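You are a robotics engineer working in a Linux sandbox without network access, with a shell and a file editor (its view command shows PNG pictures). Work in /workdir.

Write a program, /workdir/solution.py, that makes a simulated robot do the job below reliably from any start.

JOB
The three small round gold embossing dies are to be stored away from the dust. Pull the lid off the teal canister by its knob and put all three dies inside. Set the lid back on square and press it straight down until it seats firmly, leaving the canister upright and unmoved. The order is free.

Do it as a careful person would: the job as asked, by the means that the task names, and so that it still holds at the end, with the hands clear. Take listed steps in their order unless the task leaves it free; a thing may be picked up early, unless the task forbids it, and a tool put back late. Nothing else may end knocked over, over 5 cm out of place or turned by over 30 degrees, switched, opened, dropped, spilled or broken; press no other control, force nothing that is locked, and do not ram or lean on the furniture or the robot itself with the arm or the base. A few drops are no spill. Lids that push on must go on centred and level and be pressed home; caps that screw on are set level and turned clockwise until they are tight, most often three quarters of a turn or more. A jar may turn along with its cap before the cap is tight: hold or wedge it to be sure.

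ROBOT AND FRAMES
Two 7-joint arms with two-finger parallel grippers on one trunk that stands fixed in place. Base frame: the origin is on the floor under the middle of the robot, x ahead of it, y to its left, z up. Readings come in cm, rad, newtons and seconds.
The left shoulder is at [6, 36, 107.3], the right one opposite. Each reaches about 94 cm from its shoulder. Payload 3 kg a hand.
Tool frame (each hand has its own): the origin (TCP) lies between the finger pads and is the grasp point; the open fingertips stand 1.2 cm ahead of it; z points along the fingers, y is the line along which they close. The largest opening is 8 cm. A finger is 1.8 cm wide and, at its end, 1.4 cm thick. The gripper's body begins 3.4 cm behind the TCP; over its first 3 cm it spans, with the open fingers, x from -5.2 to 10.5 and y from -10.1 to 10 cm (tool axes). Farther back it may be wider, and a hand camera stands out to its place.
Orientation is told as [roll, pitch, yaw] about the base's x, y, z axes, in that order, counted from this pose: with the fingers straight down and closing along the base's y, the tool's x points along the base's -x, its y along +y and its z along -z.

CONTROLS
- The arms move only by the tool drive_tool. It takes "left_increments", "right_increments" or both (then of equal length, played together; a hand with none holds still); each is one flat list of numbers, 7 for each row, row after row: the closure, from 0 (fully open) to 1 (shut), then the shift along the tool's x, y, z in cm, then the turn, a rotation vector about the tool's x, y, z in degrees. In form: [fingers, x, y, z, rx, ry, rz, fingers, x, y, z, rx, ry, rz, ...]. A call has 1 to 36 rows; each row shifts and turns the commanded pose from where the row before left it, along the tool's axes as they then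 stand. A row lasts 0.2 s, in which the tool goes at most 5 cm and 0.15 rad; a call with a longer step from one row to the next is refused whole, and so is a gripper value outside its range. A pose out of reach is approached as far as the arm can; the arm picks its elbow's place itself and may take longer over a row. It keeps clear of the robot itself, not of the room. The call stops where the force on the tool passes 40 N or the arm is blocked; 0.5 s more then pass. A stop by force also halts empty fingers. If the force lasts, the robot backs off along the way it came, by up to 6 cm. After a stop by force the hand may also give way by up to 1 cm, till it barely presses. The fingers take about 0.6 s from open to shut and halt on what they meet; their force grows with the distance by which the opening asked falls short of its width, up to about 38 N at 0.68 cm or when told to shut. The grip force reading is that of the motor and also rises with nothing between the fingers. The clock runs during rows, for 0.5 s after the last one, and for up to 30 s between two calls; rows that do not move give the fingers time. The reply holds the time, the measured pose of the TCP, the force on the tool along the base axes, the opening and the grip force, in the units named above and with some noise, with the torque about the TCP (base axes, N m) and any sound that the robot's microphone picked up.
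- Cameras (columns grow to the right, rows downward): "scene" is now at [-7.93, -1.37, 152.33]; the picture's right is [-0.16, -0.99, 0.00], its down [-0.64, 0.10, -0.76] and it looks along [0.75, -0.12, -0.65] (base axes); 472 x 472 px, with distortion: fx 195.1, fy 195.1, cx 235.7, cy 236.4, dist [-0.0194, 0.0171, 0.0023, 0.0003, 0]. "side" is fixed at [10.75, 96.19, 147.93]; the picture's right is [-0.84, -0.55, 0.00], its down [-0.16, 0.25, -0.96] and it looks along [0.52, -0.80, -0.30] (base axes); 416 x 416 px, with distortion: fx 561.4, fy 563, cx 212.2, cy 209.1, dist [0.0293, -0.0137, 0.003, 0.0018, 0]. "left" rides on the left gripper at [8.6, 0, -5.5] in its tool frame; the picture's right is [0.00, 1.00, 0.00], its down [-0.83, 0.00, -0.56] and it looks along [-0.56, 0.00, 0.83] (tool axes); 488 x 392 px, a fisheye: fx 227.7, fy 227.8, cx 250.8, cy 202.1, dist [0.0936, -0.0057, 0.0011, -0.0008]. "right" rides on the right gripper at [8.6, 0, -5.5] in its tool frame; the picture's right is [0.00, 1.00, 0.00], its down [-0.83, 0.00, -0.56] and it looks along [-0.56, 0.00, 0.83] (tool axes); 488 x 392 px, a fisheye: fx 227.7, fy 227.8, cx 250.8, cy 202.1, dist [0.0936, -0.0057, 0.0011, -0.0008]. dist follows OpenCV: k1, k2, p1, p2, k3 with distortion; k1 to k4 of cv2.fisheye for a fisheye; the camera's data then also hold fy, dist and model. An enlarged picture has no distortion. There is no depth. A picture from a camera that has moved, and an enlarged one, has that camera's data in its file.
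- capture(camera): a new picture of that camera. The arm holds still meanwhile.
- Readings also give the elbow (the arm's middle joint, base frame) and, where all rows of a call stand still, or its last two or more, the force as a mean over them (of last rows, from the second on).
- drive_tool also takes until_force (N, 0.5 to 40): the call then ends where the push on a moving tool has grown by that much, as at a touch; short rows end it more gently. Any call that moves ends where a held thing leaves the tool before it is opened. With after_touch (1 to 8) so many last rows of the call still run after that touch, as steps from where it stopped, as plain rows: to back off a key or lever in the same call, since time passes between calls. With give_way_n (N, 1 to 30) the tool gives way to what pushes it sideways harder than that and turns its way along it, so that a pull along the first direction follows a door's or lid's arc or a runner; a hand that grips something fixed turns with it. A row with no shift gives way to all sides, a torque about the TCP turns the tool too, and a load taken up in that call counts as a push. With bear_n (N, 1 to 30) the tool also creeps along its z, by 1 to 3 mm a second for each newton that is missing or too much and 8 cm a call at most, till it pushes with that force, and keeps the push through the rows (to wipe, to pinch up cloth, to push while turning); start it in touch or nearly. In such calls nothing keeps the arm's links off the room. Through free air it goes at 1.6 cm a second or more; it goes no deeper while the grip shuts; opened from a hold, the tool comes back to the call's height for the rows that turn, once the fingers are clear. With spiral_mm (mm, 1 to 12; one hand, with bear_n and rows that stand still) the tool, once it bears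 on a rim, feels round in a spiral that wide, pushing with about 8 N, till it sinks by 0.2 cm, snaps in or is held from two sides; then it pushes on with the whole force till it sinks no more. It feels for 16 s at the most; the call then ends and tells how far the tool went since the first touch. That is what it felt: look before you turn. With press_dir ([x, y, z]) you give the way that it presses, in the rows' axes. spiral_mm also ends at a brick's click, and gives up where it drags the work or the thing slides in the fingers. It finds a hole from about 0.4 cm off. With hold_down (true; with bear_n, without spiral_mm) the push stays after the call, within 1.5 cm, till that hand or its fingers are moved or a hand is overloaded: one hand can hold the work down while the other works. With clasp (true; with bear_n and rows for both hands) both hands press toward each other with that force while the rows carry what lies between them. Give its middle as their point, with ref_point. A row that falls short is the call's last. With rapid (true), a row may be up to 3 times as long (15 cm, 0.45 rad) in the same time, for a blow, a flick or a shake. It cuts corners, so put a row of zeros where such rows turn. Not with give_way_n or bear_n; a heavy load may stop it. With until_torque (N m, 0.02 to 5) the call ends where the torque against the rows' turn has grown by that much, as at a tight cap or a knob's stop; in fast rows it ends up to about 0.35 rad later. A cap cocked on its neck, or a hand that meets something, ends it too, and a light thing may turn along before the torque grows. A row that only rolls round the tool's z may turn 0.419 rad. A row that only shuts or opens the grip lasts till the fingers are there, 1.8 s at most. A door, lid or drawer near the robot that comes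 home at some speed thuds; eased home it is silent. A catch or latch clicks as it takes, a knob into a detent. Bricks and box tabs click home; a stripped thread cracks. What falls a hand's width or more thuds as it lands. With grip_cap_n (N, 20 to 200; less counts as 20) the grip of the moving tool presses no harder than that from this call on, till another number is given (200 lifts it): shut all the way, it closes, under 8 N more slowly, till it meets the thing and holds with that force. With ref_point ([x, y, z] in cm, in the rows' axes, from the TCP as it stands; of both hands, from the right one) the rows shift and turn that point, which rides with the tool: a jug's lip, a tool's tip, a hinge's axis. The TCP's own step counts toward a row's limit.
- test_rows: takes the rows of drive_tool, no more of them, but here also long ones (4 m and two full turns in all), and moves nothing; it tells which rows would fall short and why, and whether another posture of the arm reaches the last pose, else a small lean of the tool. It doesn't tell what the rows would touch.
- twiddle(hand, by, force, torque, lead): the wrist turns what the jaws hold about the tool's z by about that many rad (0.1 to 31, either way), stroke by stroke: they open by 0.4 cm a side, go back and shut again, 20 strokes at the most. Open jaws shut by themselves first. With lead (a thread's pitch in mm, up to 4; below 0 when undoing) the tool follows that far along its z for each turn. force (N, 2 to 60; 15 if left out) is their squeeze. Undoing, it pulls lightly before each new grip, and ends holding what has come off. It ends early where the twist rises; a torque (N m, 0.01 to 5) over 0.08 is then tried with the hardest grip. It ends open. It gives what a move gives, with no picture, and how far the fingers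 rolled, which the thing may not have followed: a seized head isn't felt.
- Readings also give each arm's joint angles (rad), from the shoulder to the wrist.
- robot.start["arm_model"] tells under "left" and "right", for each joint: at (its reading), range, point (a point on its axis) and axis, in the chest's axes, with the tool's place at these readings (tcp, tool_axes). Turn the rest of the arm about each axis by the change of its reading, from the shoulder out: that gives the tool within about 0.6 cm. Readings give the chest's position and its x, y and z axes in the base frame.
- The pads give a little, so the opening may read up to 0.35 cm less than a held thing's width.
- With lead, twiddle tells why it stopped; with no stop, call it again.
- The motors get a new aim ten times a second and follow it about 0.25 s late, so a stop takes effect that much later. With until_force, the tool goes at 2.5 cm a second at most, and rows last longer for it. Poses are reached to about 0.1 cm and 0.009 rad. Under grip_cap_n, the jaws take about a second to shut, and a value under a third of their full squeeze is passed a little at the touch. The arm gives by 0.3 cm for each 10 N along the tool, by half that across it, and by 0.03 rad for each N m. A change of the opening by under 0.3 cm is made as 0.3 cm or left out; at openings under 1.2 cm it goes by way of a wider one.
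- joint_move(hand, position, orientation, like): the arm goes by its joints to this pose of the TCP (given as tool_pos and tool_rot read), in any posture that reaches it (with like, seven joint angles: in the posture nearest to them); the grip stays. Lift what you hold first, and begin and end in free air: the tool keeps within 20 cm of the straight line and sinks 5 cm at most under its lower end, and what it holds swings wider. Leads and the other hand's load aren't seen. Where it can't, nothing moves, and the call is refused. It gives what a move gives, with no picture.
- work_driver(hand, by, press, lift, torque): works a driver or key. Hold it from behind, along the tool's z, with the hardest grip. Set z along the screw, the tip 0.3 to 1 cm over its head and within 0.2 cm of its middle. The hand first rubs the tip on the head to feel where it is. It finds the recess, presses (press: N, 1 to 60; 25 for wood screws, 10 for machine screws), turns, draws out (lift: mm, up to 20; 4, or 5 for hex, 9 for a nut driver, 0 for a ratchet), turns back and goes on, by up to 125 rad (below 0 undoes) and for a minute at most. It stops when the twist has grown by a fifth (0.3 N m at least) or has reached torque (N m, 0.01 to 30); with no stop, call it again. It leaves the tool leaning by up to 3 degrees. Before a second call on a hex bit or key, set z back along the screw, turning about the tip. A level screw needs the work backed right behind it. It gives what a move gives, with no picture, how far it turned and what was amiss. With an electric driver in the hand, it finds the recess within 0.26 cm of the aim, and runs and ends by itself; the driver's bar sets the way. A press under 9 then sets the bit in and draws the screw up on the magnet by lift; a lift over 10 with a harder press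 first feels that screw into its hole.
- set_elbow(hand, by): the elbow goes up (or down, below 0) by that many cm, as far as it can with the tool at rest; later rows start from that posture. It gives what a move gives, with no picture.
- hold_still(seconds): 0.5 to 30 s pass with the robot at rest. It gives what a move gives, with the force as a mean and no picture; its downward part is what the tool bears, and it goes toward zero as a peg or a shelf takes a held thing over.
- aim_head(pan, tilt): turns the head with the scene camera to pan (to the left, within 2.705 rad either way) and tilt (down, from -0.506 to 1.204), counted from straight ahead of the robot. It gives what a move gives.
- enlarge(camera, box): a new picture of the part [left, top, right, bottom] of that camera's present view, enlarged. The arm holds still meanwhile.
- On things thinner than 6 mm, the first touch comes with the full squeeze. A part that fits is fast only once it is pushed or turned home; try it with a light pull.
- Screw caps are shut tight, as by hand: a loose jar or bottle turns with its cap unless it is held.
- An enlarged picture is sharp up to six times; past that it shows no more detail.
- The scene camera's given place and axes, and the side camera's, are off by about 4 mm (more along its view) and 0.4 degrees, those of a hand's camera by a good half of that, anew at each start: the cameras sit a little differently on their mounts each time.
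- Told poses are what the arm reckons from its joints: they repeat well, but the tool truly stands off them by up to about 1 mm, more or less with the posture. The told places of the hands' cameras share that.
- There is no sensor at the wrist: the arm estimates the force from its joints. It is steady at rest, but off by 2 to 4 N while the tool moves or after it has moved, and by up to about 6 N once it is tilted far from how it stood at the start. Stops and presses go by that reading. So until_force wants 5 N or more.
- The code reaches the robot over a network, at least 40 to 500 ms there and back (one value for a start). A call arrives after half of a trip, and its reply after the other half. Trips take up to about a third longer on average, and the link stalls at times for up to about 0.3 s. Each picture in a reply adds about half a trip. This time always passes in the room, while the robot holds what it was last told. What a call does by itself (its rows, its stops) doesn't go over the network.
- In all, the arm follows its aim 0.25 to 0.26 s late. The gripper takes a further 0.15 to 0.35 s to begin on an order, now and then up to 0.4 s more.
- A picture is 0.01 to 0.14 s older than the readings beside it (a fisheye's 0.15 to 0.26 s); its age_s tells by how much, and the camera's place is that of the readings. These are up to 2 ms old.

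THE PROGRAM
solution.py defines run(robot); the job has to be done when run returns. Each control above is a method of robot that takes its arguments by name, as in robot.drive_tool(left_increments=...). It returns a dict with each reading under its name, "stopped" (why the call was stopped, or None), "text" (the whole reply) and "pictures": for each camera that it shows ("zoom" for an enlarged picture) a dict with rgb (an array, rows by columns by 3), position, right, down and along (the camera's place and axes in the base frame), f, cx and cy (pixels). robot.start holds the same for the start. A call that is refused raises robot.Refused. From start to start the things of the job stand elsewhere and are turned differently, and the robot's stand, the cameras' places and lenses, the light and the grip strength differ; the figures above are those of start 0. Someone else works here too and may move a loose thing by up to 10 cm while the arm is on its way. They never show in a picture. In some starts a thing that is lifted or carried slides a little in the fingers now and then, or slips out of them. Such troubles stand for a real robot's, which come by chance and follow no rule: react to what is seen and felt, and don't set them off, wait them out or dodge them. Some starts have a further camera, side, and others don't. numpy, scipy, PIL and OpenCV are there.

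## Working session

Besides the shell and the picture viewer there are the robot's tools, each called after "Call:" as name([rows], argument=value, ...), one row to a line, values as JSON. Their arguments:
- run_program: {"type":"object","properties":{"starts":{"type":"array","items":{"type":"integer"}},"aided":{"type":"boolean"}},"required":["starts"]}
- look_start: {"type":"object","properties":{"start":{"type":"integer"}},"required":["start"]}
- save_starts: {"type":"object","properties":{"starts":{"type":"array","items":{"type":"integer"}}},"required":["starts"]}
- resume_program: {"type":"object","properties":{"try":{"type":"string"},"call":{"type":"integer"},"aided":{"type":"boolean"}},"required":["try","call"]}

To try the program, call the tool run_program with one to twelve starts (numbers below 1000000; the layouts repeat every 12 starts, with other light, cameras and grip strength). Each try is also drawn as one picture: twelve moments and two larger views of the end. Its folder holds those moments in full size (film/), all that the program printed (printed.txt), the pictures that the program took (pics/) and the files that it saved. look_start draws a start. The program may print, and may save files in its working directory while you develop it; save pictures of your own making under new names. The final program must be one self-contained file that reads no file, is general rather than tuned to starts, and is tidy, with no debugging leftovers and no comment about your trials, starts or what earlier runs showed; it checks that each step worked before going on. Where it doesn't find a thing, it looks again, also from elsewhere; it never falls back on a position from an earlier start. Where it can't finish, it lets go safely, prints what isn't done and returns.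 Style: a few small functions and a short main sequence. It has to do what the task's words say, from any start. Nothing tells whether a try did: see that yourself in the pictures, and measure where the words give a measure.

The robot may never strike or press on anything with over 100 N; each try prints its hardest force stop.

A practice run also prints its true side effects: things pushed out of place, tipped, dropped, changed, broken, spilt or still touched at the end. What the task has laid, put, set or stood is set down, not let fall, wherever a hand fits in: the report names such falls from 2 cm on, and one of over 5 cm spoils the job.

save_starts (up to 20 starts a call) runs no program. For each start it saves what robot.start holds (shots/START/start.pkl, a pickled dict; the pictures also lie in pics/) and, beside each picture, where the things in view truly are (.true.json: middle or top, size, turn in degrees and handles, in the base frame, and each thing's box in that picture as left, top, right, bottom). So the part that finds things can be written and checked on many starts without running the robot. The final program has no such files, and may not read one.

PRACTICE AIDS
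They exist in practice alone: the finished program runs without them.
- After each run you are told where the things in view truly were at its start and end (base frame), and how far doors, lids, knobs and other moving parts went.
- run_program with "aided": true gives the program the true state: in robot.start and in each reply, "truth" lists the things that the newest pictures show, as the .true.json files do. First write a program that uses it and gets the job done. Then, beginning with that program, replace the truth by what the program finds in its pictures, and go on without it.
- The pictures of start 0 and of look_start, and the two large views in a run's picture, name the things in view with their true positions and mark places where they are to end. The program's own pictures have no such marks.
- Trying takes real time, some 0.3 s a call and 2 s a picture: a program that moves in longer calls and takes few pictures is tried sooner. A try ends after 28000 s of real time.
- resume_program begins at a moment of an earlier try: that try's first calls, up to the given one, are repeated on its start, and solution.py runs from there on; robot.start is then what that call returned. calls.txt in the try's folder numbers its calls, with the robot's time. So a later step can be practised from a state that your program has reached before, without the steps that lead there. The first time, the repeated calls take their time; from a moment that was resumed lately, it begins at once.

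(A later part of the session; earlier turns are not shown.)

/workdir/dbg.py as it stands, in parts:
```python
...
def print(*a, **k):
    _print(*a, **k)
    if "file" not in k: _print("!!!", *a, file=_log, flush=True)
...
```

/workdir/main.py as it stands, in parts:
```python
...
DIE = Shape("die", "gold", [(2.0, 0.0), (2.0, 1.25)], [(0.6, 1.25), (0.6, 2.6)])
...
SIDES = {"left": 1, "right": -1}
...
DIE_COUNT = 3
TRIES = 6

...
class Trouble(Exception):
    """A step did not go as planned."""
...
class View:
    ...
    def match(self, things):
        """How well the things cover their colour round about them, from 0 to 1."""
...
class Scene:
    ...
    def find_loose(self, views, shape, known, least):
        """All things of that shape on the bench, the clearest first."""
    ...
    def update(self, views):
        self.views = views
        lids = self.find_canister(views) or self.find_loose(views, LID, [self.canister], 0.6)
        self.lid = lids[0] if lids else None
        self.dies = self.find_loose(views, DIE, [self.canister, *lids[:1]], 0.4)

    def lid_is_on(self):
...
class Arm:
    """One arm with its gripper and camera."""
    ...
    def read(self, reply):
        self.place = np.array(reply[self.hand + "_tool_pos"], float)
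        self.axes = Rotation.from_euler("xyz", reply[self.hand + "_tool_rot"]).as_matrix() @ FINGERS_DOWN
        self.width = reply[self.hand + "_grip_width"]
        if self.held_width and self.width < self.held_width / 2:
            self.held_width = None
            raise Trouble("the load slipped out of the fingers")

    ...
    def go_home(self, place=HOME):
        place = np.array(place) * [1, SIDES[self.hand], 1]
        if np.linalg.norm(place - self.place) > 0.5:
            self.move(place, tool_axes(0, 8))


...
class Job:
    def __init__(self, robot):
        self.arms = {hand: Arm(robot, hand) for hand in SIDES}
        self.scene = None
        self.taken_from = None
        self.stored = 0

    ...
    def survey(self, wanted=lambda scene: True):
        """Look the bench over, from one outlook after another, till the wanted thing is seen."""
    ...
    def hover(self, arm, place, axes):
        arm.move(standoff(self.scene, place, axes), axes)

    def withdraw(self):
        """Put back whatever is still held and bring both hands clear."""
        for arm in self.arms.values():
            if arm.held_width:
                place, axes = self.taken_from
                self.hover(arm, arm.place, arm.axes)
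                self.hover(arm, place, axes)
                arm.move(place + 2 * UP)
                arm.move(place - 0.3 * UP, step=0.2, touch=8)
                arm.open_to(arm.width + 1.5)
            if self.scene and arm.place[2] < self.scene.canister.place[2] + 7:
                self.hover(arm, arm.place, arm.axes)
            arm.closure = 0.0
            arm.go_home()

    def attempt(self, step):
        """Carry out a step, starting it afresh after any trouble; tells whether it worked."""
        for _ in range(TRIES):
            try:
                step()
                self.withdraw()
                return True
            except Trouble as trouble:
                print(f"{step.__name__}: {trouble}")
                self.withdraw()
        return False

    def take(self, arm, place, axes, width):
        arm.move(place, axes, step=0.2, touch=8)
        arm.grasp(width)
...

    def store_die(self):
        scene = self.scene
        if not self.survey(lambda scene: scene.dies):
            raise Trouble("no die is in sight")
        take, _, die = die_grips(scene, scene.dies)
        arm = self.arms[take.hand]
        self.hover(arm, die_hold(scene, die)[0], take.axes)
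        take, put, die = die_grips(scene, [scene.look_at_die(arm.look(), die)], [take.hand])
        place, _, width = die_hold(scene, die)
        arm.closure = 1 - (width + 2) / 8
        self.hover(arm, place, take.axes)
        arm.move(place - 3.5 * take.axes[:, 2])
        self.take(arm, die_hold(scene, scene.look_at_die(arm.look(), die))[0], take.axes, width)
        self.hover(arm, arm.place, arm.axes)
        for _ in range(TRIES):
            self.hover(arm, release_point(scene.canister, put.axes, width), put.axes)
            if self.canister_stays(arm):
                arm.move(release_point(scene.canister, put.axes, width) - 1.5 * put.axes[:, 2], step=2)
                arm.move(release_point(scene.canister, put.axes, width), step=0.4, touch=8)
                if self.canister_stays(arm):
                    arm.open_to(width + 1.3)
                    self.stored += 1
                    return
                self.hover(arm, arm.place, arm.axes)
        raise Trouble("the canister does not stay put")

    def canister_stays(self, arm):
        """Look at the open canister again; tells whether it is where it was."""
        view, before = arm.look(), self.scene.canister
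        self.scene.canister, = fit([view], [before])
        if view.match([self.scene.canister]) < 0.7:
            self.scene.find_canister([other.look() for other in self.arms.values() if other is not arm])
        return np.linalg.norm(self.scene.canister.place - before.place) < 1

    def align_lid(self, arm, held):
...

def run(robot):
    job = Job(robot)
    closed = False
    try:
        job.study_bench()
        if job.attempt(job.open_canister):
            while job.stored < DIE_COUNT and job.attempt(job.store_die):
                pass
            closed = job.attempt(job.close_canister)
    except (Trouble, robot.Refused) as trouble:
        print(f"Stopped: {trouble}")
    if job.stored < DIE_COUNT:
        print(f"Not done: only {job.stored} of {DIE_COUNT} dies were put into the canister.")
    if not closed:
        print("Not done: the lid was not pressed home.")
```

View /workdir/v/a.png

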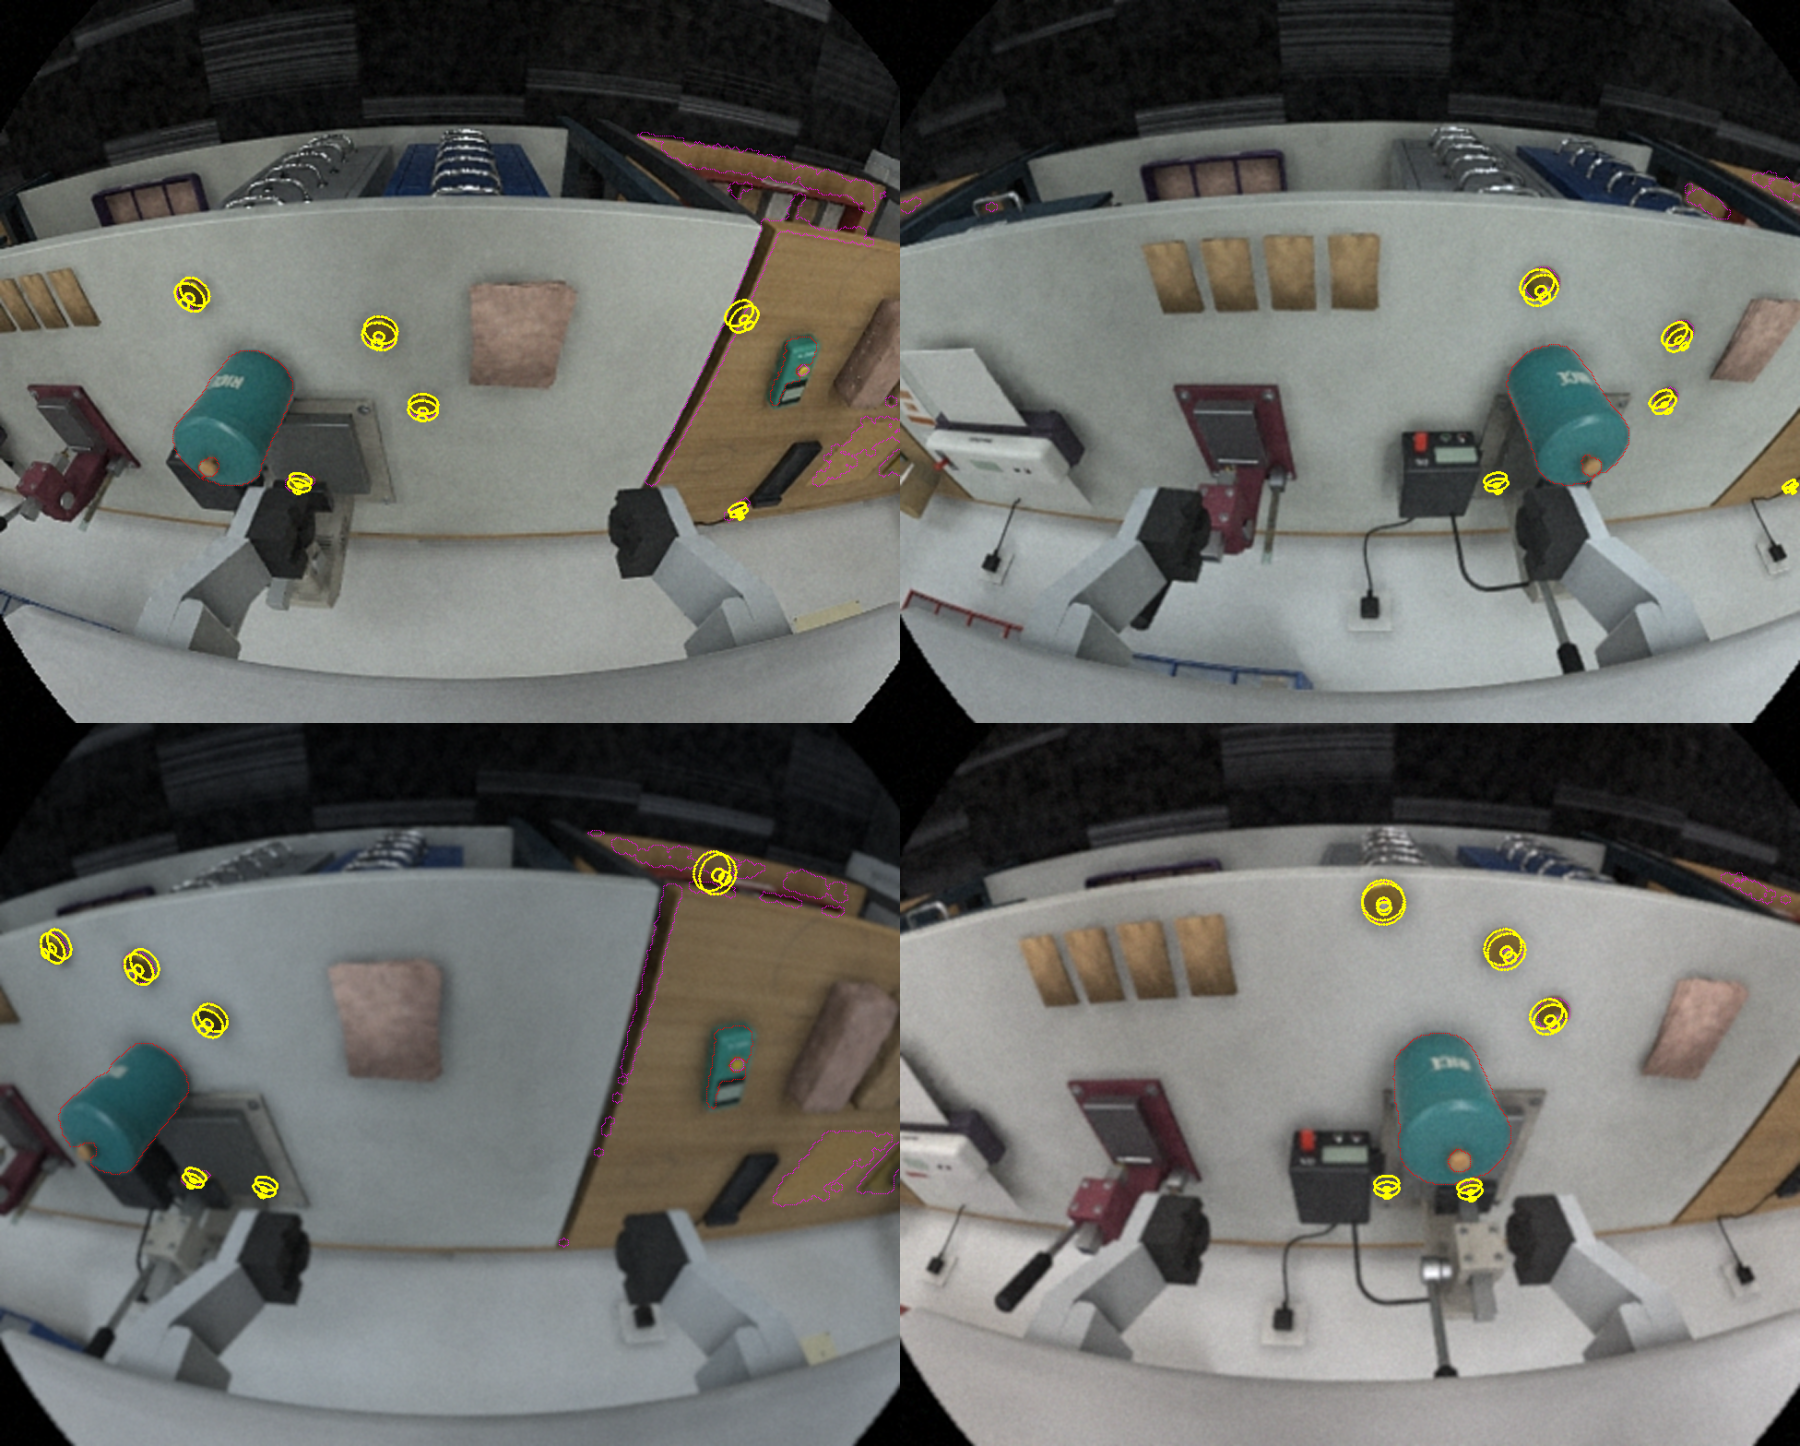

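```bash
cd /workdir && python3 - <<'E'
s=open('main.py').read()
def rep(a,b):
    global s
    assert s.count(a)==1,(s.count(a),a)
    s=s.replace(a,b)
rep('''        self.dies = self.find_loose(views, DIE, [self.canister, *lids[:1]], 0.4)
''','''        self.dies = [die for die in self.find_loose(views, DIE, [self.canister, *lids[:1]], 0.4)
                     if sum(view.match([die]) for view in views) > 0.75
                     and np.linalg.norm(die.place - self.canister.place) < 50]
''')
rep('''        self.arms = {hand: Arm(robot, hand) for hand in SIDES}
        self.scene = None
''','''        self.arms = {hand: Arm(robot, hand) for hand in SIDES}
        self.troubles = (Trouble, robot.Refused)
        self.scene = None
''')
rep('''            try:
                step()
                self.withdraw()
                return True
            except Trouble as trouble:
                print(f"{step.__name__}: {trouble}")
                self.withdraw()
        return False
''','''            try:
                self.withdraw()
                step()
                return True
            except self.troubles as trouble:
                print(f"{step.__name__}: {trouble}")
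        return False
''')
rep('''    def store_die(self):
        scene = self.scene
        if not self.survey(lambda scene: scene.dies):
            raise Trouble("no die is in sight")
        take, _, die''','''    def store_dies(self):
        """Store one die after another till none is left on the bench."""
        while self.survey(lambda scene: scene.dies or self.stored >= DIE_COUNT) and self.scene.dies:
            self.store_die()
            self.withdraw()

    def store_die(self):
        scene = self.scene
        take, _, die''')
rep('''        return np.linalg.norm(self.scene.canister.place - before.place) < 1
''','''        return np.linalg.norm((self.scene.canister.place - before.place)[:2]) < 1
''')
i=s.index('def run(robot):')
s=s[:i]+'''def run(robot):
    job = Job(robot)
    opened = job.attempt(job.study_bench) and job.attempt(job.open_canister)
    cleared = opened and job.attempt(job.store_dies)
    closed = opened and job.attempt(job.close_canister)
    job.attempt(job.withdraw)
    if not cleared or job.stored < DIE_COUNT:
        print(f"Not done: only {job.stored} of {DIE_COUNT} dies are known to be in the canister.")
    if not closed:
        print("Not done: the lid was not pressed home.")
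'''
rep('''            if self.scene and arm.place[2] < self.scene.canister.place[2] + 7:
                self.hover(arm, arm.place, arm.axes)
            arm.closure = 0.0
            arm.go_home()
''','''            if self.scene:
                if arm.place[2] < self.scene.canister.place[2] + 7:
                    self.hover(arm, arm.place, arm.axes)
                arm.closure = 0.0
                arm.go_home()
''')
rep('TRIES = 6','TRIES = 8')
open('main.py','w').write(s)
E
cat > summ.py <<'E'
import sys,re,glob,ast,numpy as np
def show(d):
    L=open(d+'/log.txt').read().split('\n'); out=[]; truth=None; last=None
    for i,l in enumerate(L):
        m=re.match(r'(\d+)  ([lr]) (\S*) view(\d+) (\[.*\]) (\[.*\])$',l)
        if m:
            T=ast.literal_eval(m[5]); truth=T or truth
            if m[6]!='[]': out.append(f'#{m[1]}{m[6]}')
            continue
        if l.startswith('!!!'): out.append('\n   '+l[4:]+'\n   '); continue
        m=re.match(r'(\d+) ([\d.]+) ([lr]) (\S*) (\[.*?\]) (\[.*?\]) F (\[.*?\]) w ([\d.-]+) q4 ([\d.-]+) ?(.*)$',l)
        if m:
            last=m; p=np.array(ast.literal_eval(m[5])); F=np.array(ast.literal_eval(m[7])); ex=m[10]
            if m[4].endswith('grasp') and truth:
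                k='lid' if 'lid' in m[4] else 'die'
                c=[np.array(t[1]) for t in truth if t[0]==k]
                if c:
                    c=min(c,key=lambda c:np.linalg.norm(c-p)); out.append(f'{m[3]}{k}{np.round(p-c,1).tolist()}w{m[8]}'.replace(' ',''))
            elif m[4].endswith('grasp'): out.append(f'{m[3]}G z{p[2]:.1f} w{m[8]}')
            if ex:
                e=ex.replace('the force on the tool changed by as much as was asked','touch').replace('the held thing left the tool','SLIP')
                e=re.sub(r"[\[\]']|heard: |stopped: ",'',e)
                out.append(f'#{m[1]}:{e[:90]}'+(f' F{np.linalg.norm(F):.0f}' if 'touch' in e else '')+(f' @{p.round().tolist()}' if 'SLIP' in e else ''))
    print(d.split('/')[-1],f'{last[1]} calls {last[2]}s:',' '.join(out))
for a in sys.argv[1:]:
    for d in sorted(glob.glob(f'runs/{a}*')): show(d)
E
python3 summ.py 014; cat main.py dbg.py > solution.py; python3 -c "import solution"; rm -f log.txt
```

```text
014_start26 119 calls 187.0s: rlid[0.2,0.2,1.7]w2.02 #17:pop #22:"stopped in row 9 (right hand): touch; the commanded pose now lies on the rows line, as fa F1 #33:stops so far: 1, the hardest at 40 N, stopped in row 14 (right hand): the force on the too rdie[0.8,-0.1,1.1]w1.15 #34:stops so far: 1, the hardest at 40 N #35:stops so far: 1, the hardest at 40 N #36:stops so far: 1, the hardest at 40 N #38:stops so far: 1, the hardest at 40 N #39:stops so far: 1, the hardest at 40 N #41:stops so far: 1, the hardest at 40 N #42:stops so far: 1, the hardest at 40 N #43:stops so far: 1, the hardest at 40 N #46:stops so far: 1, the hardest at 40 N #48:stops so far: 1, the hardest at 40 N #49:stops so far: 1, the hardest at 40 N #51:stops so far: 1, the hardest at 40 N, "stopped in row 14 (right hand): touch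; the commande F1 rdie[0.7,0.4,1.2]w1.15 #52:stops so far: 1, the hardest at 40 N #53:stops so far: 1, the hardest at 40 N, stopped in row 3 (right hand): SLIP; the commanded p @[60.0, -20.0, 102.0] 
   store_die: the load slipped out of the fingers
    #54:stops so far: 1, the hardest at 40 N #55:stops so far: 1, the hardest at 40 N #58:stops so far: 1, the hardest at 40 N #60:stops so far: 1, the hardest at 40 N #61:stops so far: 1, the hardest at 40 N #63:stops so far: 1, the hardest at 40 N, "stopped in row 15 (right hand): touch; the commande F4 rdie[0.8,0.1,1.2]w1.15 #64:stops so far: 1, the hardest at 40 N #65:stops so far: 1, the hardest at 40 N #66:stops so far: 1, the hardest at 40 N #68:stops so far: 1, the hardest at 40 N #70:stops so far: 1, the hardest at 40 N #71:stops so far: 1, the hardest at 40 N #73:stops so far: 1, the hardest at 40 N #74:stops so far: 1, the hardest at 40 N #75:stops so far: 1, the hardest at 40 N #78:stops so far: 1, the hardest at 40 N #80:stops so far: 1, the hardest at 40 N #81:stops so far: 1, the hardest at 40 N #83:stops so far: 1, the hardest at 40 N, "stopped in row 15 (left hand): touch; the commanded F1 ldie[0.1,-0.3,1.2]w1.15 #84:stops so far: 1, the hardest at 40 N #85:stops so far: 1, the hardest at 40 N #86:stops so far: 1, the hardest at 40 N #89:stops so far: 1, the hardest at 40 N #92:stops so far: 1, the hardest at 40 N #93:stops so far: 1, the hardest at 40 N #95:stops so far: 1, the hardest at 40 N #96:stops so far: 1, the hardest at 40 N #97:stops so far: 1, the hardest at 40 N #100:stops so far: 1, the hardest at 40 N #102:stops so far: 1, the hardest at 40 N #104:stops so far: 1, the hardest at 40 N rlid[0.3,0.1,1.7]w2.02 #105:stops so far: 1, the hardest at 40 N #106:stops so far: 1, the hardest at 40 N #107:stops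 so far: 1, the hardest at 40 N #108:stops so far: 1, the hardest at 40 N #109:stops so far: 1, the hardest at 40 N #110:stops so far: 1, the hardest at 40 N #112:stops so far: 1, the hardest at 40 N #114:stops so far: 1, the hardest at 40 N #115:snap, stops so far: 1, the hardest at 40 N, "stopped in row 22 (right hand): touch; the co F2 #116:stops so far: 1, the hardest at 40 N #117:stops so far: 1, the hardest at 40 N #119:stops so far: 1, the hardest at 40 N
```

```bash
cd /workdir && python3 - <<'E'
s=open('summ.py').read()
s=s.replace("""                e=re.sub(r"[\\[\\]']|heard: |stopped: ",'',e)""","""                e=re.sub(r"[\\[\\]'\\"]|heard: |stopped in | \\(\\w+ hand\\):|; the commanded.*",'',e)""")
open('summ.py','w').write(s)
E
grep -n "re.sub" summ.py
```

```text
22:                e=re.sub(r"[\[\]'\"]|heard: |stopped in | \(\w+ hand\):|; the commanded.*",'',e)
```

Call:
run_program(starts=[24,25,27,28,29,30], aided=true)

```text
start 24: the program ran to its end; ended at 195 s after 101 calls; force stops 0; side effects: none; picture: runs/015_start24/film.png
truly, at the start (base frame, cm): canister middle [82.2, -1.8, 97.3], turned -90.0 degrees; embossing die middle [87.5, 20.9, 91.3], turned -124.0 degrees; embossing die middle [68.6, -6.1, 91.3], turned 124.0 degrees; embossing die middle [74.9, 16.5, 91.3], turned 125.0 degrees; lid middle [81.3, -1.8, 104.8], turned -90.0 degrees; blank tag middle [68.0, -27.0, 90.4], turned -92.0 degrees; blank tag middle [68.0, -27.0, 90.1], turned -87.0 degrees; blank tag middle [68.0, -33.8, 90.4], turned -91.0 degrees; blank tag middle [68.0, -33.8, 90.1], turned -92.0 degrees
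truly, at the end (base frame, cm): canister middle [81.2, -1.2, 97.2], turned -87.0 degrees; embossing die middle [79.6, 0.7, 92.0], turned 158.0 degrees; embossing die middle [83.4, -3.1, 92.4], turned 36.0 degrees; embossing die middle [79.7, -3.3, 92.0], turned 177.0 degrees; blank tag middle [68.0, -33.8, 90.4], turned -91.0 degrees; blank tag middle [68.0, -33.8, 90.1], turned -92.0 degrees; blank tag middle [68.0, -40.6, 90.4], turned -89.0 degrees; blank tag middle [68.0, -27.0, 90.4], turned -92.0 degrees; blank tag middle [68.0, -40.6, 90.1], turned -93.0 degrees; blank tag middle [68.0, -27.0, 90.1], turned -87.0 degrees; blank tag middle [68.0, -47.4, 90.4], turned -91.0 degrees; blank tag middle [68.0, -47.4, 90.1], turned -87.0 degrees; gift card board middle [76.0, 33.0, 91.0], turned -95.0 degrees; gift card board middle [76.0, 33.0, 90.7], turned -90.0 degrees; gift card board middle [76.0, 32.7, 90.4], turned -87.0 degrees; gift card board middle [76.0, 32.8, 90.1], turned -86.0 degrees
truly, parts that move: hot embosser lever turns from 0 (shut) to 90 (open) degrees: -0 at the start, -0 to -0 on the way, -0 at the end; hot embosser ram slides from -2 (shut) to 41 (open) mm: -0 at the start, -0 to -0 on the way, -0 at the end; hot embosser switch turns from 0 (shut) to 48 (open) degrees: -0 at the start, -0 to -0 on the way, -0 at the end; top grey drawer cabinet drawer slides from 0 (shut) to 315 (open) mm: 0 at the start, 0 to 0 on the way, 0 at the end; moisture meter on button slides from 0 (shut) to 4 (open) mm: -0 at the start, -0 to -0 on the way, -0 at the end; top blue drawer cabinet drawer slides from 0 (shut) to 315 (open) mm: 0 at the start, 0 to 0 on the way, 0 at the end; second blue drawer cabinet drawer slides from 0 (shut) to 315 (open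) mm: 0 at the start, 0 to 0 on the way, 0 at the end; second grey drawer cabinet drawer slides from 0 (shut) to 315 (open) mm: 0 at the start, 0 to 0 on the way, 0 at the end

start 25: the program ran to its end; ended at 175 s after 101 calls; force stops 0; side effects: none; picture: runs/015_start25/film.png
truly, at the start (base frame, cm): canister middle [72.2, -6.8, 97.3], turned -90.0 degrees; embossing die middle [66.6, 9.0, 91.3], turned 174.0 degrees; embossing die middle [58.1, -17.6, 91.3], turned -106.0 degrees; embossing die middle [55.1, 3.4, 91.3], turned -151.0 degrees; lid middle [71.3, -6.8, 104.8], turned -90.0 degrees; gift card board middle [66.0, 28.0, 91.0], turned -95.0 degrees; gift card board middle [66.0, 28.0, 90.7], turned -90.0 degrees; gift card board middle [66.0, 27.7, 90.4], turned -87.0 degrees; gift card board middle [66.0, 27.8, 90.1], turned -86.0 degrees; hot embosser lever middle [88.4, -7.2, 119.3], turned to -0.0 degrees (shut 0.0, open 90.0)
truly, at the end (base frame, cm): canister middle [71.8, -6.5, 97.3], turned -89.0 degrees; embossing die middle [70.5, -3.5, 93.1], turned -126.0 degrees; embossing die middle [69.5, -7.2, 91.9], turned -98.0 degrees; embossing die middle [72.8, -6.5, 92.3], turned 87.0 degrees; blank tag middle [58.0, -32.0, 90.4], turned -92.0 degrees; blank tag middle [58.0, -32.0, 90.1], turned -87.0 degrees; blank tag middle [58.0, -38.8, 90.4], turned -91.0 degrees; blank tag middle [58.0, -38.8, 90.1], turned -92.0 degrees; blank tag middle [58.0, -45.6, 90.4], turned -89.0 degrees; blank tag middle [58.0, -45.6, 90.1], turned -93.0 degrees; gift card board middle [66.0, 28.0, 91.0], turned -95.0 degrees; gift card board middle [66.0, 28.0, 90.7], turned -90.0 degrees; gift card board middle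 [66.0, 27.7, 90.4], turned -87.0 degrees; gift card board middle [66.0, 27.8, 90.1], turned -86.0 degrees; lid middle [71.0, -6.5, 104.8], turned -93.0 degrees; blank tag middle [58.0, -52.4, 90.4], turned -91.0 degrees
truly, parts that move: hot embosser lever turns from 0 (shut) to 90 (open) degrees: -0 at the start, -0 to -0 on the way, -0 at the end; tag punch lever turns from 0 (shut) to 70 (open) degrees: -0 at the start, -0 to -0 on the way, -0 at the end; tag punch ram slides from -2 (shut) to 23 (open) mm: -0 at the start, -0 to -0 on the way, -0 at the end; hot embosser ram slides from -2 (shut) to 41 (open) mm: -0 at the start, -0 to -0 on the way, -0 at the end; hot embosser switch turns from 0 (shut) to 48 (open) degrees: -0 at the start, -0 to -0 on the way, -0 at the end; top grey drawer cabinet drawer slides from 0 (shut) to 315 (open) mm: 0 at the start, 0 to 0 on the way, 0 at the end; second grey drawer cabinet drawer slides from 0 (shut) to 315 (open) mm: 0 at the start, 0 to 0 on the way, 0 at the end; top blue drawer cabinet drawer slides from 0 (shut) to 315 (open) mm: 0 at the start, 0 to 0 on the way, 0 at the end
open_canister: the load slipped out of the fingers

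start 27: the program ran to its end; ended at 215 s after 110 calls; force stops 0; side effects: none; picture: runs/015_start27/film.png
truly, at the start (base frame, cm): canister middle [77.2, 3.2, 97.3], turned -90.0 degrees; embossing die middle [73.1, 17.7, 91.3], turned -161.0 degrees; embossing die middle [62.3, -15.5, 91.3], turned 126.0 degrees; embossing die middle [61.9, 10.3, 91.3], turned 178.0 degrees; blank tag middle [63.0, -28.8, 90.4], turned -91.0 degrees; tag punch lever middle [89.8, -45.2, 112.2], turned to -0.0 degrees (shut 0.0, open 70.0); blank tag middle [63.0, -22.0, 90.4], turned -92.0 degrees; blank tag middle [63.0, -28.8, 90.1], turned -92.0 degrees; blank tag middle [63.0, -22.0, 90.1], turned -87.0 degrees; blank tag middle [63.0, -35.6, 90.4], turned -89.0 degrees; blank tag middle [63.0, -35.6, 90.1], turned -93.0 degrees; lid middle [76.3, 3.2, 104.8], turned -90.0 degrees; blank tag middle [63.0, -42.4, 90.4], turned -91.0 degrees
truly, at the end (base frame, cm): canister middle [77.2, 3.6, 97.3], turned -88.0 degrees; embossing die middle [79.0, 2.2, 92.4], turned -94.0 degrees; embossing die middle [77.2, 6.2, 92.2], turned -71.0 degrees; embossing die middle [75.1, 3.4, 91.9], turned -167.0 degrees; blank tag middle [63.0, -35.6, 90.4], turned -89.0 degrees; blank tag middle [63.0, -35.6, 90.1], turned -93.0 degrees; blank tag middle [63.0, -28.8, 90.4], turned -91.0 degrees; blank tag middle [63.0, -28.8, 90.1], turned -92.0 degrees; blank tag middle [63.0, -42.4, 90.4], turned -91.0 degrees; blank tag middle [63.0, -42.4, 90.1], turned -87.0 degrees; blank tag middle [63.0, -22.0, 90.4], turned -92.0 degrees; blank tag middle [63.0, -22.0, 90.1], turned -87.0 degrees; gift card board middle [71.0, 38.0, 91.0], turned -95.0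 degrees; gift card board middle [71.0, 38.0, 90.7], turned -90.0 degrees; gift card board middle [71.0, 37.7, 90.4], turned -87.0 degrees; gift card board middle [71.0, 37.8, 90.1], turned -86.0 degrees
truly, parts that move: tag punch lever turns from 0 (shut) to 70 (open) degrees: -0 at the start, -0 to -0 on the way, -0 at the end; hot embosser lever turns from 0 (shut) to 90 (open) degrees: -0 at the start, -0 to -0 on the way, -0 at the end; hot embosser ram slides from -2 (shut) to 41 (open) mm: -0 at the start, -0 to -0 on the way, -0 at the end; hot embosser switch turns from 0 (shut) to 48 (open) degrees: -0 at the start, -0 to -0 on the way, -0 at the end; top grey drawer cabinet drawer slides from 0 (shut) to 315 (open) mm: 0 at the start, 0 to 0 on the way, 0 at the end; top blue drawer cabinet drawer slides from 0 (shut) to 315 (open) mm: 0 at the start, 0 to 0 on the way, 0 at the end; second grey drawer cabinet drawer slides from 0 (shut) to 315 (open) mm: 0 at the start, 0 to 0 on the way, 0 at the end; second blue drawer cabinet drawer slides from 0 (shut) to 315 (open) mm: 0 at the start, 0 to 0 on the way, 0 at the end
store_dies: the die is not where it was

start 28: the program ran to its end; ended at 192 s after 113 calls; force stops 0; side effects: none; picture: runs/015_start28/film.png
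truly, at the start (base frame, cm): canister middle [77.2, -11.8, 97.3], turned -90.0 degrees; embossing die middle [73.9, 8.8, 91.3], turned 2.0 degrees; embossing die middle [60.6, -20.7, 91.3], turned 23.0 degrees; embossing die middle [64.9, -7.5, 91.3], turned 84.0 degrees
truly, at the end (base frame, cm): canister middle [77.3, -12.2, 97.3], turned -90.0 degrees; embossing die middle [79.0, -13.4, 92.5], turned 81.0 degrees; embossing die middle [75.3, -11.0, 92.0], turned 49.0 degrees; embossing die middle [75.6, -14.3, 92.7], turned 131.0 degrees; blank tag middle [63.0, -37.0, 90.4], turned -92.0 degrees; blank tag middle [63.0, -37.0, 90.1], turned -87.0 degrees; blank tag middle [63.0, -43.8, 90.4], turned -91.0 degrees; blank tag middle [63.0, -43.8, 90.1], turned -92.0 degrees; lid middle [76.4, -12.2, 104.8], turned 45.0 degrees; blank tag middle [63.0, -50.6, 90.4], turned -89.0 degrees; blank tag middle [63.0, -50.6, 90.1], turned -93.0 degrees; gift card board middle [71.0, 23.0, 91.0], turned -95.0 degrees; gift card board middle [71.0, 22.9, 90.7], turned -90.0 degrees; gift card board middle [71.0, 22.7, 90.4], turned -87.0 degrees; gift card board middle [71.0, 22.8, 90.1], turned -86.0 degrees; blank tag middle [63.0, -57.4, 90.4], turned -91.0 degrees
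truly, parts that move: tag punch lever turns from 0 (shut) to 70 (open) degrees: -0 at the start, -0 to -0 on the way, -0 at the end; hot embosser lever turns from 0 (shut) to 90 (open) degrees: -0 at the start, -0 to -0 on the way, -0 at the end; hot embosser ram slides from -2 (shut) to 41 (open) mm: -0 at the start, -0 to -0 on the way, -0 at the end; hot embosser switch turns from 0 (shut) to 48 (open) degrees: -0 at the start, -0 to -0 on the way, -0 at the end; top grey drawer cabinet drawer slides from 0 (shut) to 315 (open) mm: 0 at the start, 0 to 0 on the way, 0 at the end; tag punch ram slides from -2 (shut) to 23 (open) mm: -0 at the start, -0 to -0 on the way, -0 at the end; second grey drawer cabinet drawer slides from 0 (shut) to 315 (open) mm: 0 at the start, 0 to 0 on the way, 0 at the end; top blue drawer cabinet drawer slides from 0 (shut) to 315 (open) mm: 0 at the start, 0 to 0 on the way, 0 at the end
close_canister: the load slipped out of the fingers

start 29: the program ran to its end; ended at 189 s after 112 calls; force stops 0; side effects: none; picture: runs/015_start29/film.png
truly, at the start (base frame, cm): canister middle [77.2, -11.8, 97.3], turned -90.0 degrees; embossing die middle [71.0, 11.7, 91.3], turned 4.0 degrees; embossing die middle [61.9, -13.5, 91.3], turned 112.0 degrees; embossing die middle [61.3, 3.4, 91.3], turned 175.0 degrees; lid middle [76.3, -11.8, 104.8], turned -90.0 degrees; blank tag middle [63.0, -37.0, 90.4], turned -92.0 degrees; blank tag middle [63.0, -37.0, 90.1], turned -87.0 degrees; blank tag middle [63.0, -43.8, 90.4], turned -91.0 degrees; blank tag middle [63.0, -43.8, 90.1], turned -92.0 degrees; gift card board middle [71.0, 23.0, 91.0], turned -95.0 degrees; gift card board middle [71.0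, 23.0, 90.7], turned -90.0 degrees; gift card board middle [71.0, 22.7, 90.4], turned -87.0 degrees; gift card board middle [71.0, 22.8, 90.1], turned -86.0 degrees; blank tag middle [63.0, -50.6, 90.4], turned -89.0 degrees; blank tag middle [63.0, -50.6, 90.1], turned -93.0 degrees; hot embosser lever middle [93.4, -12.2, 119.3], turned to -0.0 degrees (shut 0.0, open 90.0)
truly, at the end (base frame, cm): canister middle [77.0, -12.4, 97.3], turned -91.0 degrees; embossing die middle [75.8, -14.3, 92.1], turned 69.0 degrees; embossing die middle [75.0, -11.2, 92.0], turned 104.0 degrees; embossing die middle [78.7, -13.6, 92.4], turned -165.0 degrees; blank tag middle [63.0, -37.0, 90.4], turned -92.0 degrees; blank tag middle [63.0, -37.0, 90.1], turned -87.0 degrees; blank tag middle [63.0, -43.8, 90.4], turned -91.0 degrees; blank tag middle [63.0, -43.8, 90.1], turned -92.0 degrees; lid middle [76.1, -12.4, 104.8], turned -90.0 degrees; blank tag middle [63.0, -50.6, 90.4], turned -89.0 degrees; blank tag middle [63.0, -50.6, 90.1], turned -93.0 degrees; gift card board middle [71.0, 23.0, 91.0], turned -95.0 degrees; gift card board middle [71.0, 23.0, 90.7], turned -90.0 degrees; gift card board middle [71.0, 22.7, 90.4], turned -87.0 degrees; gift card board middle [71.0, 22.8, 90.1], turned -86.0 degrees; blank tag middle [63.0, -57.4, 90.4], turned -91.0 degrees
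truly, parts that move: hot embosser lever turns from 0 (shut) to 90 (open) degrees: -0 at the start, -0 to -0 on the way, -0 at the end; tag punch lever turns from 0 (shut) to 70 (open) degrees: -0 at the start, -0 to -0 on the way, -0 at the end; hot embosser ram slides from -2 (shut) to 41 (open) mm: -0 at the start, -0 to -0 on the way, -0 at the end; hot embosser switch turns from 0 (shut) to 48 (open) degrees: -0 at the start, -0 to -0 on the way, -0 at the end; top grey drawer cabinet drawer slides from 0 (shut) to 315 (open) mm: 0 at the start, 0 to 0 on the way, 0 at the end; tag punch ram slides from -2 (shut) to 23 (open) mm: -0 at the start, -0 to -0 on the way, -0 at the end; second grey drawer cabinet drawer slides from 0 (shut) to 315 (open) mm: 0 at the start, 0 to 0 on the way, 0 at the end; top blue drawer cabinet drawer slides from 0 (shut) to 315 (open) mm: 0 at the start, 0 to 0 on the way, 0 at the end
store_dies: the load slipped out of the fingers

start 30: the program ran to its end; ended at 208 s after 122 calls; force stops 0; side effects: none; picture: runs/015_start30/film.png
truly, at the start (base frame, cm): canister middle [82.2, -1.8, 97.3], turned -90.0 degrees; embossing die middle [75.2, 22.5, 91.3], turned -170.0 degrees; embossing die middle [64.9, -8.9, 91.3], turned -135.0 degrees; embossing die middle [73.2, 13.2, 91.3], turned -1.0 degrees; blank tag middle [68.0, -27.0, 90.4], turned -92.0 degrees; lid middle [81.3, -1.8, 104.8], turned -90.0 degrees; gift card board middle [76.0, 33.0, 91.0], turned -95.0 degrees; blank tag middle [68.0, -27.0, 90.1], turned -87.0 degrees; gift card board middle [76.0, 32.9, 90.7], turned -90.0 degrees; gift card board middle [76.0, 32.7, 90.4], turned -87.0 degrees; gift card board middle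 [76.0, 32.8, 90.1], turned -86.0 degrees; blank tag middle [68.0, -33.8, 90.4], turned -91.0 degrees; blank tag middle [68.0, -33.8, 90.1], turned -92.0 degrees; blank tag middle [68.0, -40.6, 90.4], turned -89.0 degrees; blank tag middle [68.0, -40.6, 90.1], turned -93.0 degrees; hot embosser lever middle [98.4, -2.2, 119.3], turned to -0.0 degrees (shut 0.0, open 90.0)
truly, at the end (base frame, cm): canister middle [81.7, -1.8, 97.3], turned -89.0 degrees; embossing die middle [80.1, -3.1, 92.0], turned -33.0 degrees; embossing die middle [79.9, -0.2, 92.0], turned -128.0 degrees; embossing die middle [83.5, -1.8, 93.0], turned -40.0 degrees; blank tag middle [68.0, -33.8, 90.4], turned -91.0 degrees; blank tag middle [68.0, -33.8, 90.1], turned -92.0 degrees; blank tag middle [68.0, -40.6, 90.4], turned -89.0 degrees; blank tag middle [68.0, -27.0, 90.4], turned -92.0 degrees; blank tag middle [68.0, -40.6, 90.1], turned -93.0 degrees; blank tag middle [68.0, -27.0, 90.1], turned -87.0 degrees; blank tag middle [68.0, -47.4, 90.4], turned -91.0 degrees; blank tag middle [68.0, -47.4, 90.1], turned -87.0 degrees; gift card board middle [76.0, 33.0, 91.0], turned -95.0 degrees; gift card board middle [76.0, 32.9, 90.7], turned -90.0 degrees; gift card board middle [76.0, 32.7, 90.4], turned -87.0 degrees; gift card board middle [76.0, 32.8, 90.1], turned -86.0 degrees
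truly, parts that move: hot embosser lever turns from 0 (shut) to 90 (open) degrees: -0 at the start, -0 to -0 on the way, -0 at the end; tag punch lever turns from 0 (shut) to 70 (open) degrees: -0 at the start, -0 to -0 on the way, -0 at the end; hot embosser ram slides from -2 (shut) to 41 (open) mm: -0 at the start, -0 to -0 on the way, -0 at the end; hot embosser switch turns from 0 (shut) to 48 (open) degrees: -0 at the start, -0 to -0 on the way, -0 at the end; top grey drawer cabinet drawer slides from 0 (shut) to 315 (open) mm: 0 at the start, 0 to 0 on the way, 0 at the end; moisture meter on button slides from 0 (shut) to 4 (open) mm: -0 at the start, -0 to -0 on the way, -0 at the end; top blue drawer cabinet drawer slides from 0 (shut) to 315 (open) mm: 0 at the start, 0 to 0 on the way, 0 at the end; second blue drawer cabinet drawer slides from 0 (shut) to 315 (open) mm: 0 at the start, 0 to 0 on the way, 0 at the end
store_dies: the die is not where it was
store_dies: the load slipped out of the fingers
```

```bash
cd /workdir && python3 summ.py 015
```

```text
015_start24 101 calls 194.9s: llid[-0.3,0.1,2.1]w2.0 #17:pop #22:row 12 touch F1 ldie[0.3,-0.2,1.1]w1.15 #41:thud ldie[0.1,-0.2,1.3]w1.15 ldie[0.3,-0.1,1.3]w1.15 llid[-0.0,-0.0,1.9]w1.96 #97:snap, row 26 touch F1
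015_start25 101 calls 174.4s: rlid[-0.2,0.1,1.9]w1.93 #17:pop #21:row 6 SLIP @[74.0, -30.0, 96.0] 
   open_canister: the load slipped out of the fingers
    rdie[0.3,0.1,1.2]w1.15 rdie[0.1,0.3,1.1]w1.12 ldie[0.0,-0.4,1.2]w1.12 rlid[-0.1,-0.1,1.8]w1.96 #97:snap, row 21 touch F2
015_start27 110 calls 214.9s: llid[-0.3,0.1,1.9]w1.96 #16:pop #22:row 9 touch F3 ldie[0.3,-0.1,1.2]w1.15 #41:thud ldie[0.1,-0.1,1.1]w1.15 
   store_dies: the die is not where it was
    rdie[0.3,0.3,1.1]w1.15 llid[-0.0,-0.0,2.0]w1.96 #106:snap, row 26 touch F1
015_start28 113 calls 192.2s: rlid[-0.3,0.0,1.8]w1.91 #17:pop #22:row 10 touch F4 rdie[0.2,0.0,1.1]w1.13 rdie[0.3,0.2,1.3]w1.13 rdie[0.3,-0.0,1.2]w1.13 rlid[-0.1,-0.1,1.8]w1.94 #91:row 2 SLIP @[78.0, -34.0, 99.0] 
   close_canister: the load slipped out of the fingers
    rlid[0.1,0.0,1.8]w1.94 #109:snap, row 23 touch F1
015_start29 112 calls 189.1s: rlid[-0.3,0.0,1.9]w1.92 #17:pop #22:row 11 touch F1 rdie[0.2,0.1,1.1]w1.15 rdie[0.2,0.2,1.1]w1.13 #53:thud, row 6 SLIP @[62.0, 4.0, 112.0] 
   store_dies: the load slipped out of the fingers
    rdie[0.2,0.1,1.1]w1.15 rdie[0.2,0.3,1.3]w1.15 rlid[0.1,0.0,1.9]w1.92 #108:snap, row 21 touch F2
015_start30 122 calls 207.7s: llid[-0.2,-0.1,2.0]w1.98 #17:pop #22:row 12 touch F1 
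   store_dies: the die is not where it was
    rdie[0.2,0.1,1.1]w1.15 #44:row 5 SLIP @[65.0, -9.0, 109.0] 
   store_dies: the load slipped out of the fingers
    rdie[0.4,0.1,1.1]w1.15 #62:thud ldie[0.1,-0.2,1.1]w1.15 ldie[0.3,-0.1,1.2]w1.15 llid[0.1,-0.0,1.9]w1.98 #118:snap, row 25 touch F3
```

View /workdir/runs/015_start24/film.png

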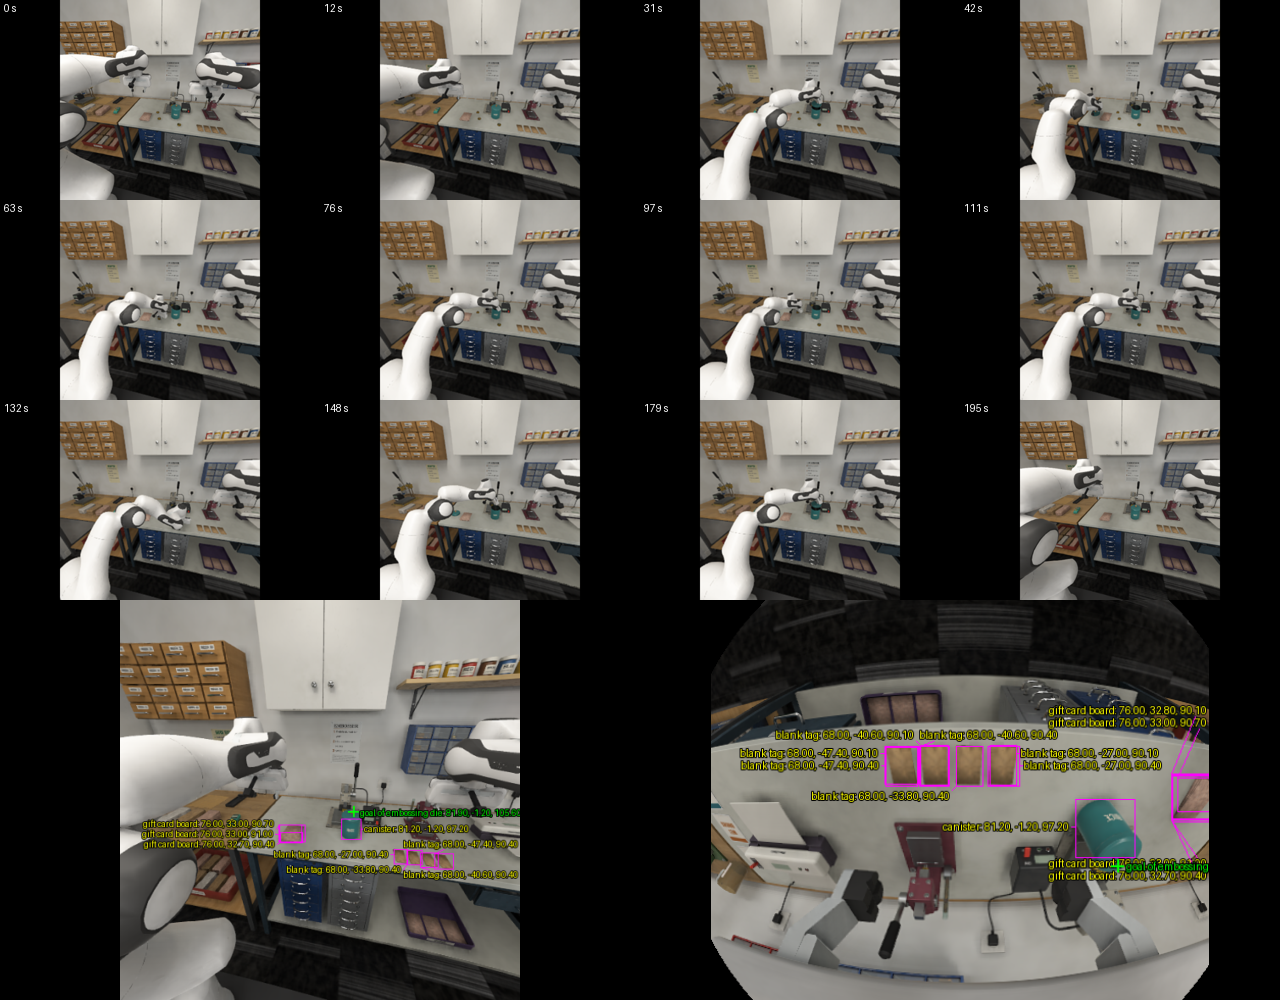

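```bash
cd /workdir && cat > cmove.py <<'E'
import sys,glob,pickle,numpy as np
for a in sys.argv[1:]:
  for d in sorted(glob.glob(f'runs/{a}*')):
    V=pickle.load(open(d+'/views.pkl','rb')); last=None; out=[]
    for v in V:
        c=[t for t in v['truth'] or [] if t['name']=='canister']
        if not c: continue
        cur=np.r_[c[0]['centre'],c[0]['yaw'],c[0]['tilt']]
        if last is not None and (np.abs(cur-last)[:3].max()>0.15 or abs(cur-last)[3:].max()>1.5): out.append(f"#{ln}-{v['n']}({v['where'].split('>')[-2]}) {np.round(cur-last,1).tolist()}")
        last=cur; ln=v['n']
    print(d[5:],*out)
E
python3 cmove.py 015; grep -n "" runs/015_start24/log.txt | sed -n '17,31p' | cut -c1-250
```

```text
015_start24 #40-44(_lk) [0.0, -0.4, 0.0, -1.0, 0.0] #58-62(_lk) [-0.5, 0.6, 0.0, 2.0, -1.0] #76-80(_lk) [-0.5, 0.3, -0.1, 2.0, 0.0]
015_start25 #40-44(_lk) [-0.3, 0.0, 0.0, 0.0, 0.0] #58-62(_lk) [0.0, 0.3, 0.0, 1.0, 0.0]
015_start27 #85-89(_lk) [-0.1, 0.3, 0.0, 2.0, 0.0]
015_start28 #58-62(_lk) [0.1, -0.3, 0.0, 0.0, 0.0]
015_start29 #40-44(_lk) [0.0, -0.2, 0.0, -1.0, 0.0] #69-73(_lk) [0.1, -0.4, 0.0, -1.0, 0.0] #87-91(_lk) [-0.3, 0.0, 0.0, 1.0, 0.0]
015_start30 #79-83(_lk) [-0.3, -0.2, 0.0, 0.0, 0.0]
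17:13 19.4 l open_canister>take_lid>move [79.57, -0.48, 110.09] [6.0, -26.0, -59.0] F [0.8, 1.6, -0.7] w 5.59 q4 1.17 
18:14  l open_canister>take_lid>_lk>look view7 [('ter', [82.2, -1.8, 97.3], 7), ('die', [87.5, 20.9, 91.3], 0), ('die', [68.6, -6.1, 91.3], 0), ('die', [74.9, 16.5, 91.3], 0), ('lid', [81.3, -1.8, 104.8], 7)] []
19:      fit canister [ 81.24  -1.7  104.34] [-6.2 -0. ] lid [ 81.24  -1.71 103.94] [-6.7 -0.1] m=0.98
20:15 25.1 l open_canister>take_lid>take>move [80.95, -1.66, 106.87] [6.0, -25.0, -60.0] F [-0.3, 1.5, 1.3] w 5.59 q4 1.06 
21:16 27.5 l open_canister>take_lid>take>grasp [80.96, -1.66, 106.87] [6.0, -25.0, -60.0] F [0.1, 1.6, 1.5] w 2.0 q4 1.06 
22:17 29.3 l open_canister>take_lid>move [80.77, -1.68, 108.64] [6.0, -25.0, -60.0] F [-0.3, 0.6, -0.9] w 2.0 q4 1.03 ['heard: pop']
23:18 30.6 l open_canister>take_lid>move [80.88, -1.64, 111.92] [6.0, -26.0, -60.0] F [-0.1, 1.4, -2.0] w 2.0 q4 0.93 
24:19  l open_canister>_lk>look view8 [('ter', [82.2, -1.7, 97.3], 7), ('die', [87.5, 20.9, 91.3], 0), ('die', [68.6, -6.1, 91.3], 0), ('die', [74.9, 16.5, 91.3], 0), ('lid', [81.2, -1.7, 109.8], 7)] []
25:      fit canister [ 81.18  -1.67 104.09] [-6.6  0.3] lid [ 81.22  -1.73 108.94] [-6.4  0.9] m=0.96
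26:20 34.8 l open_canister>hover>move [72.9, 46.78, 112.39] [1.0, -21.0, 9.0] F [-0.5, -0.2, -1.3] w 2.0 q4 1.83 
27:21 37.0 l open_canister>move [79.99, 47.9, 95.84] [1.0, -21.0, 9.0] F [-0.9, 0.3, -1.9] w 2.0 q4 1.67 
28:22 40.3 l open_canister>move [79.94, 48.05, 94.28] [1.0, -21.0, 9.0] F [-1.0, 0.3, -0.7] w 2.0 q4 1.68 ["stopped in row 12 (left hand): the force on the tool changed by as much as was asked; the commanded pose now lies on the row's line, as far al
29:23 42.2 l open_canister>open_to [79.95, 48.05, 94.28] [1.0, -21.0, 9.0] F [-1.2, 0.3, -0.8] w 4.48 q4 1.68 
30:24 44.2 l withdraw>hover>move [72.94, 46.72, 112.31] [1.0, -21.0, 9.0] F [-0.7, -0.9, -1.8] w 4.48 q4 1.83 
31:25 47.0 l withdraw>go_home>move [52.01, 34.05, 125.99] [-0.0, -8.0, 0.0] F [-0.3, -0.5, -2.2] w 7.99 q4 2.03 
```

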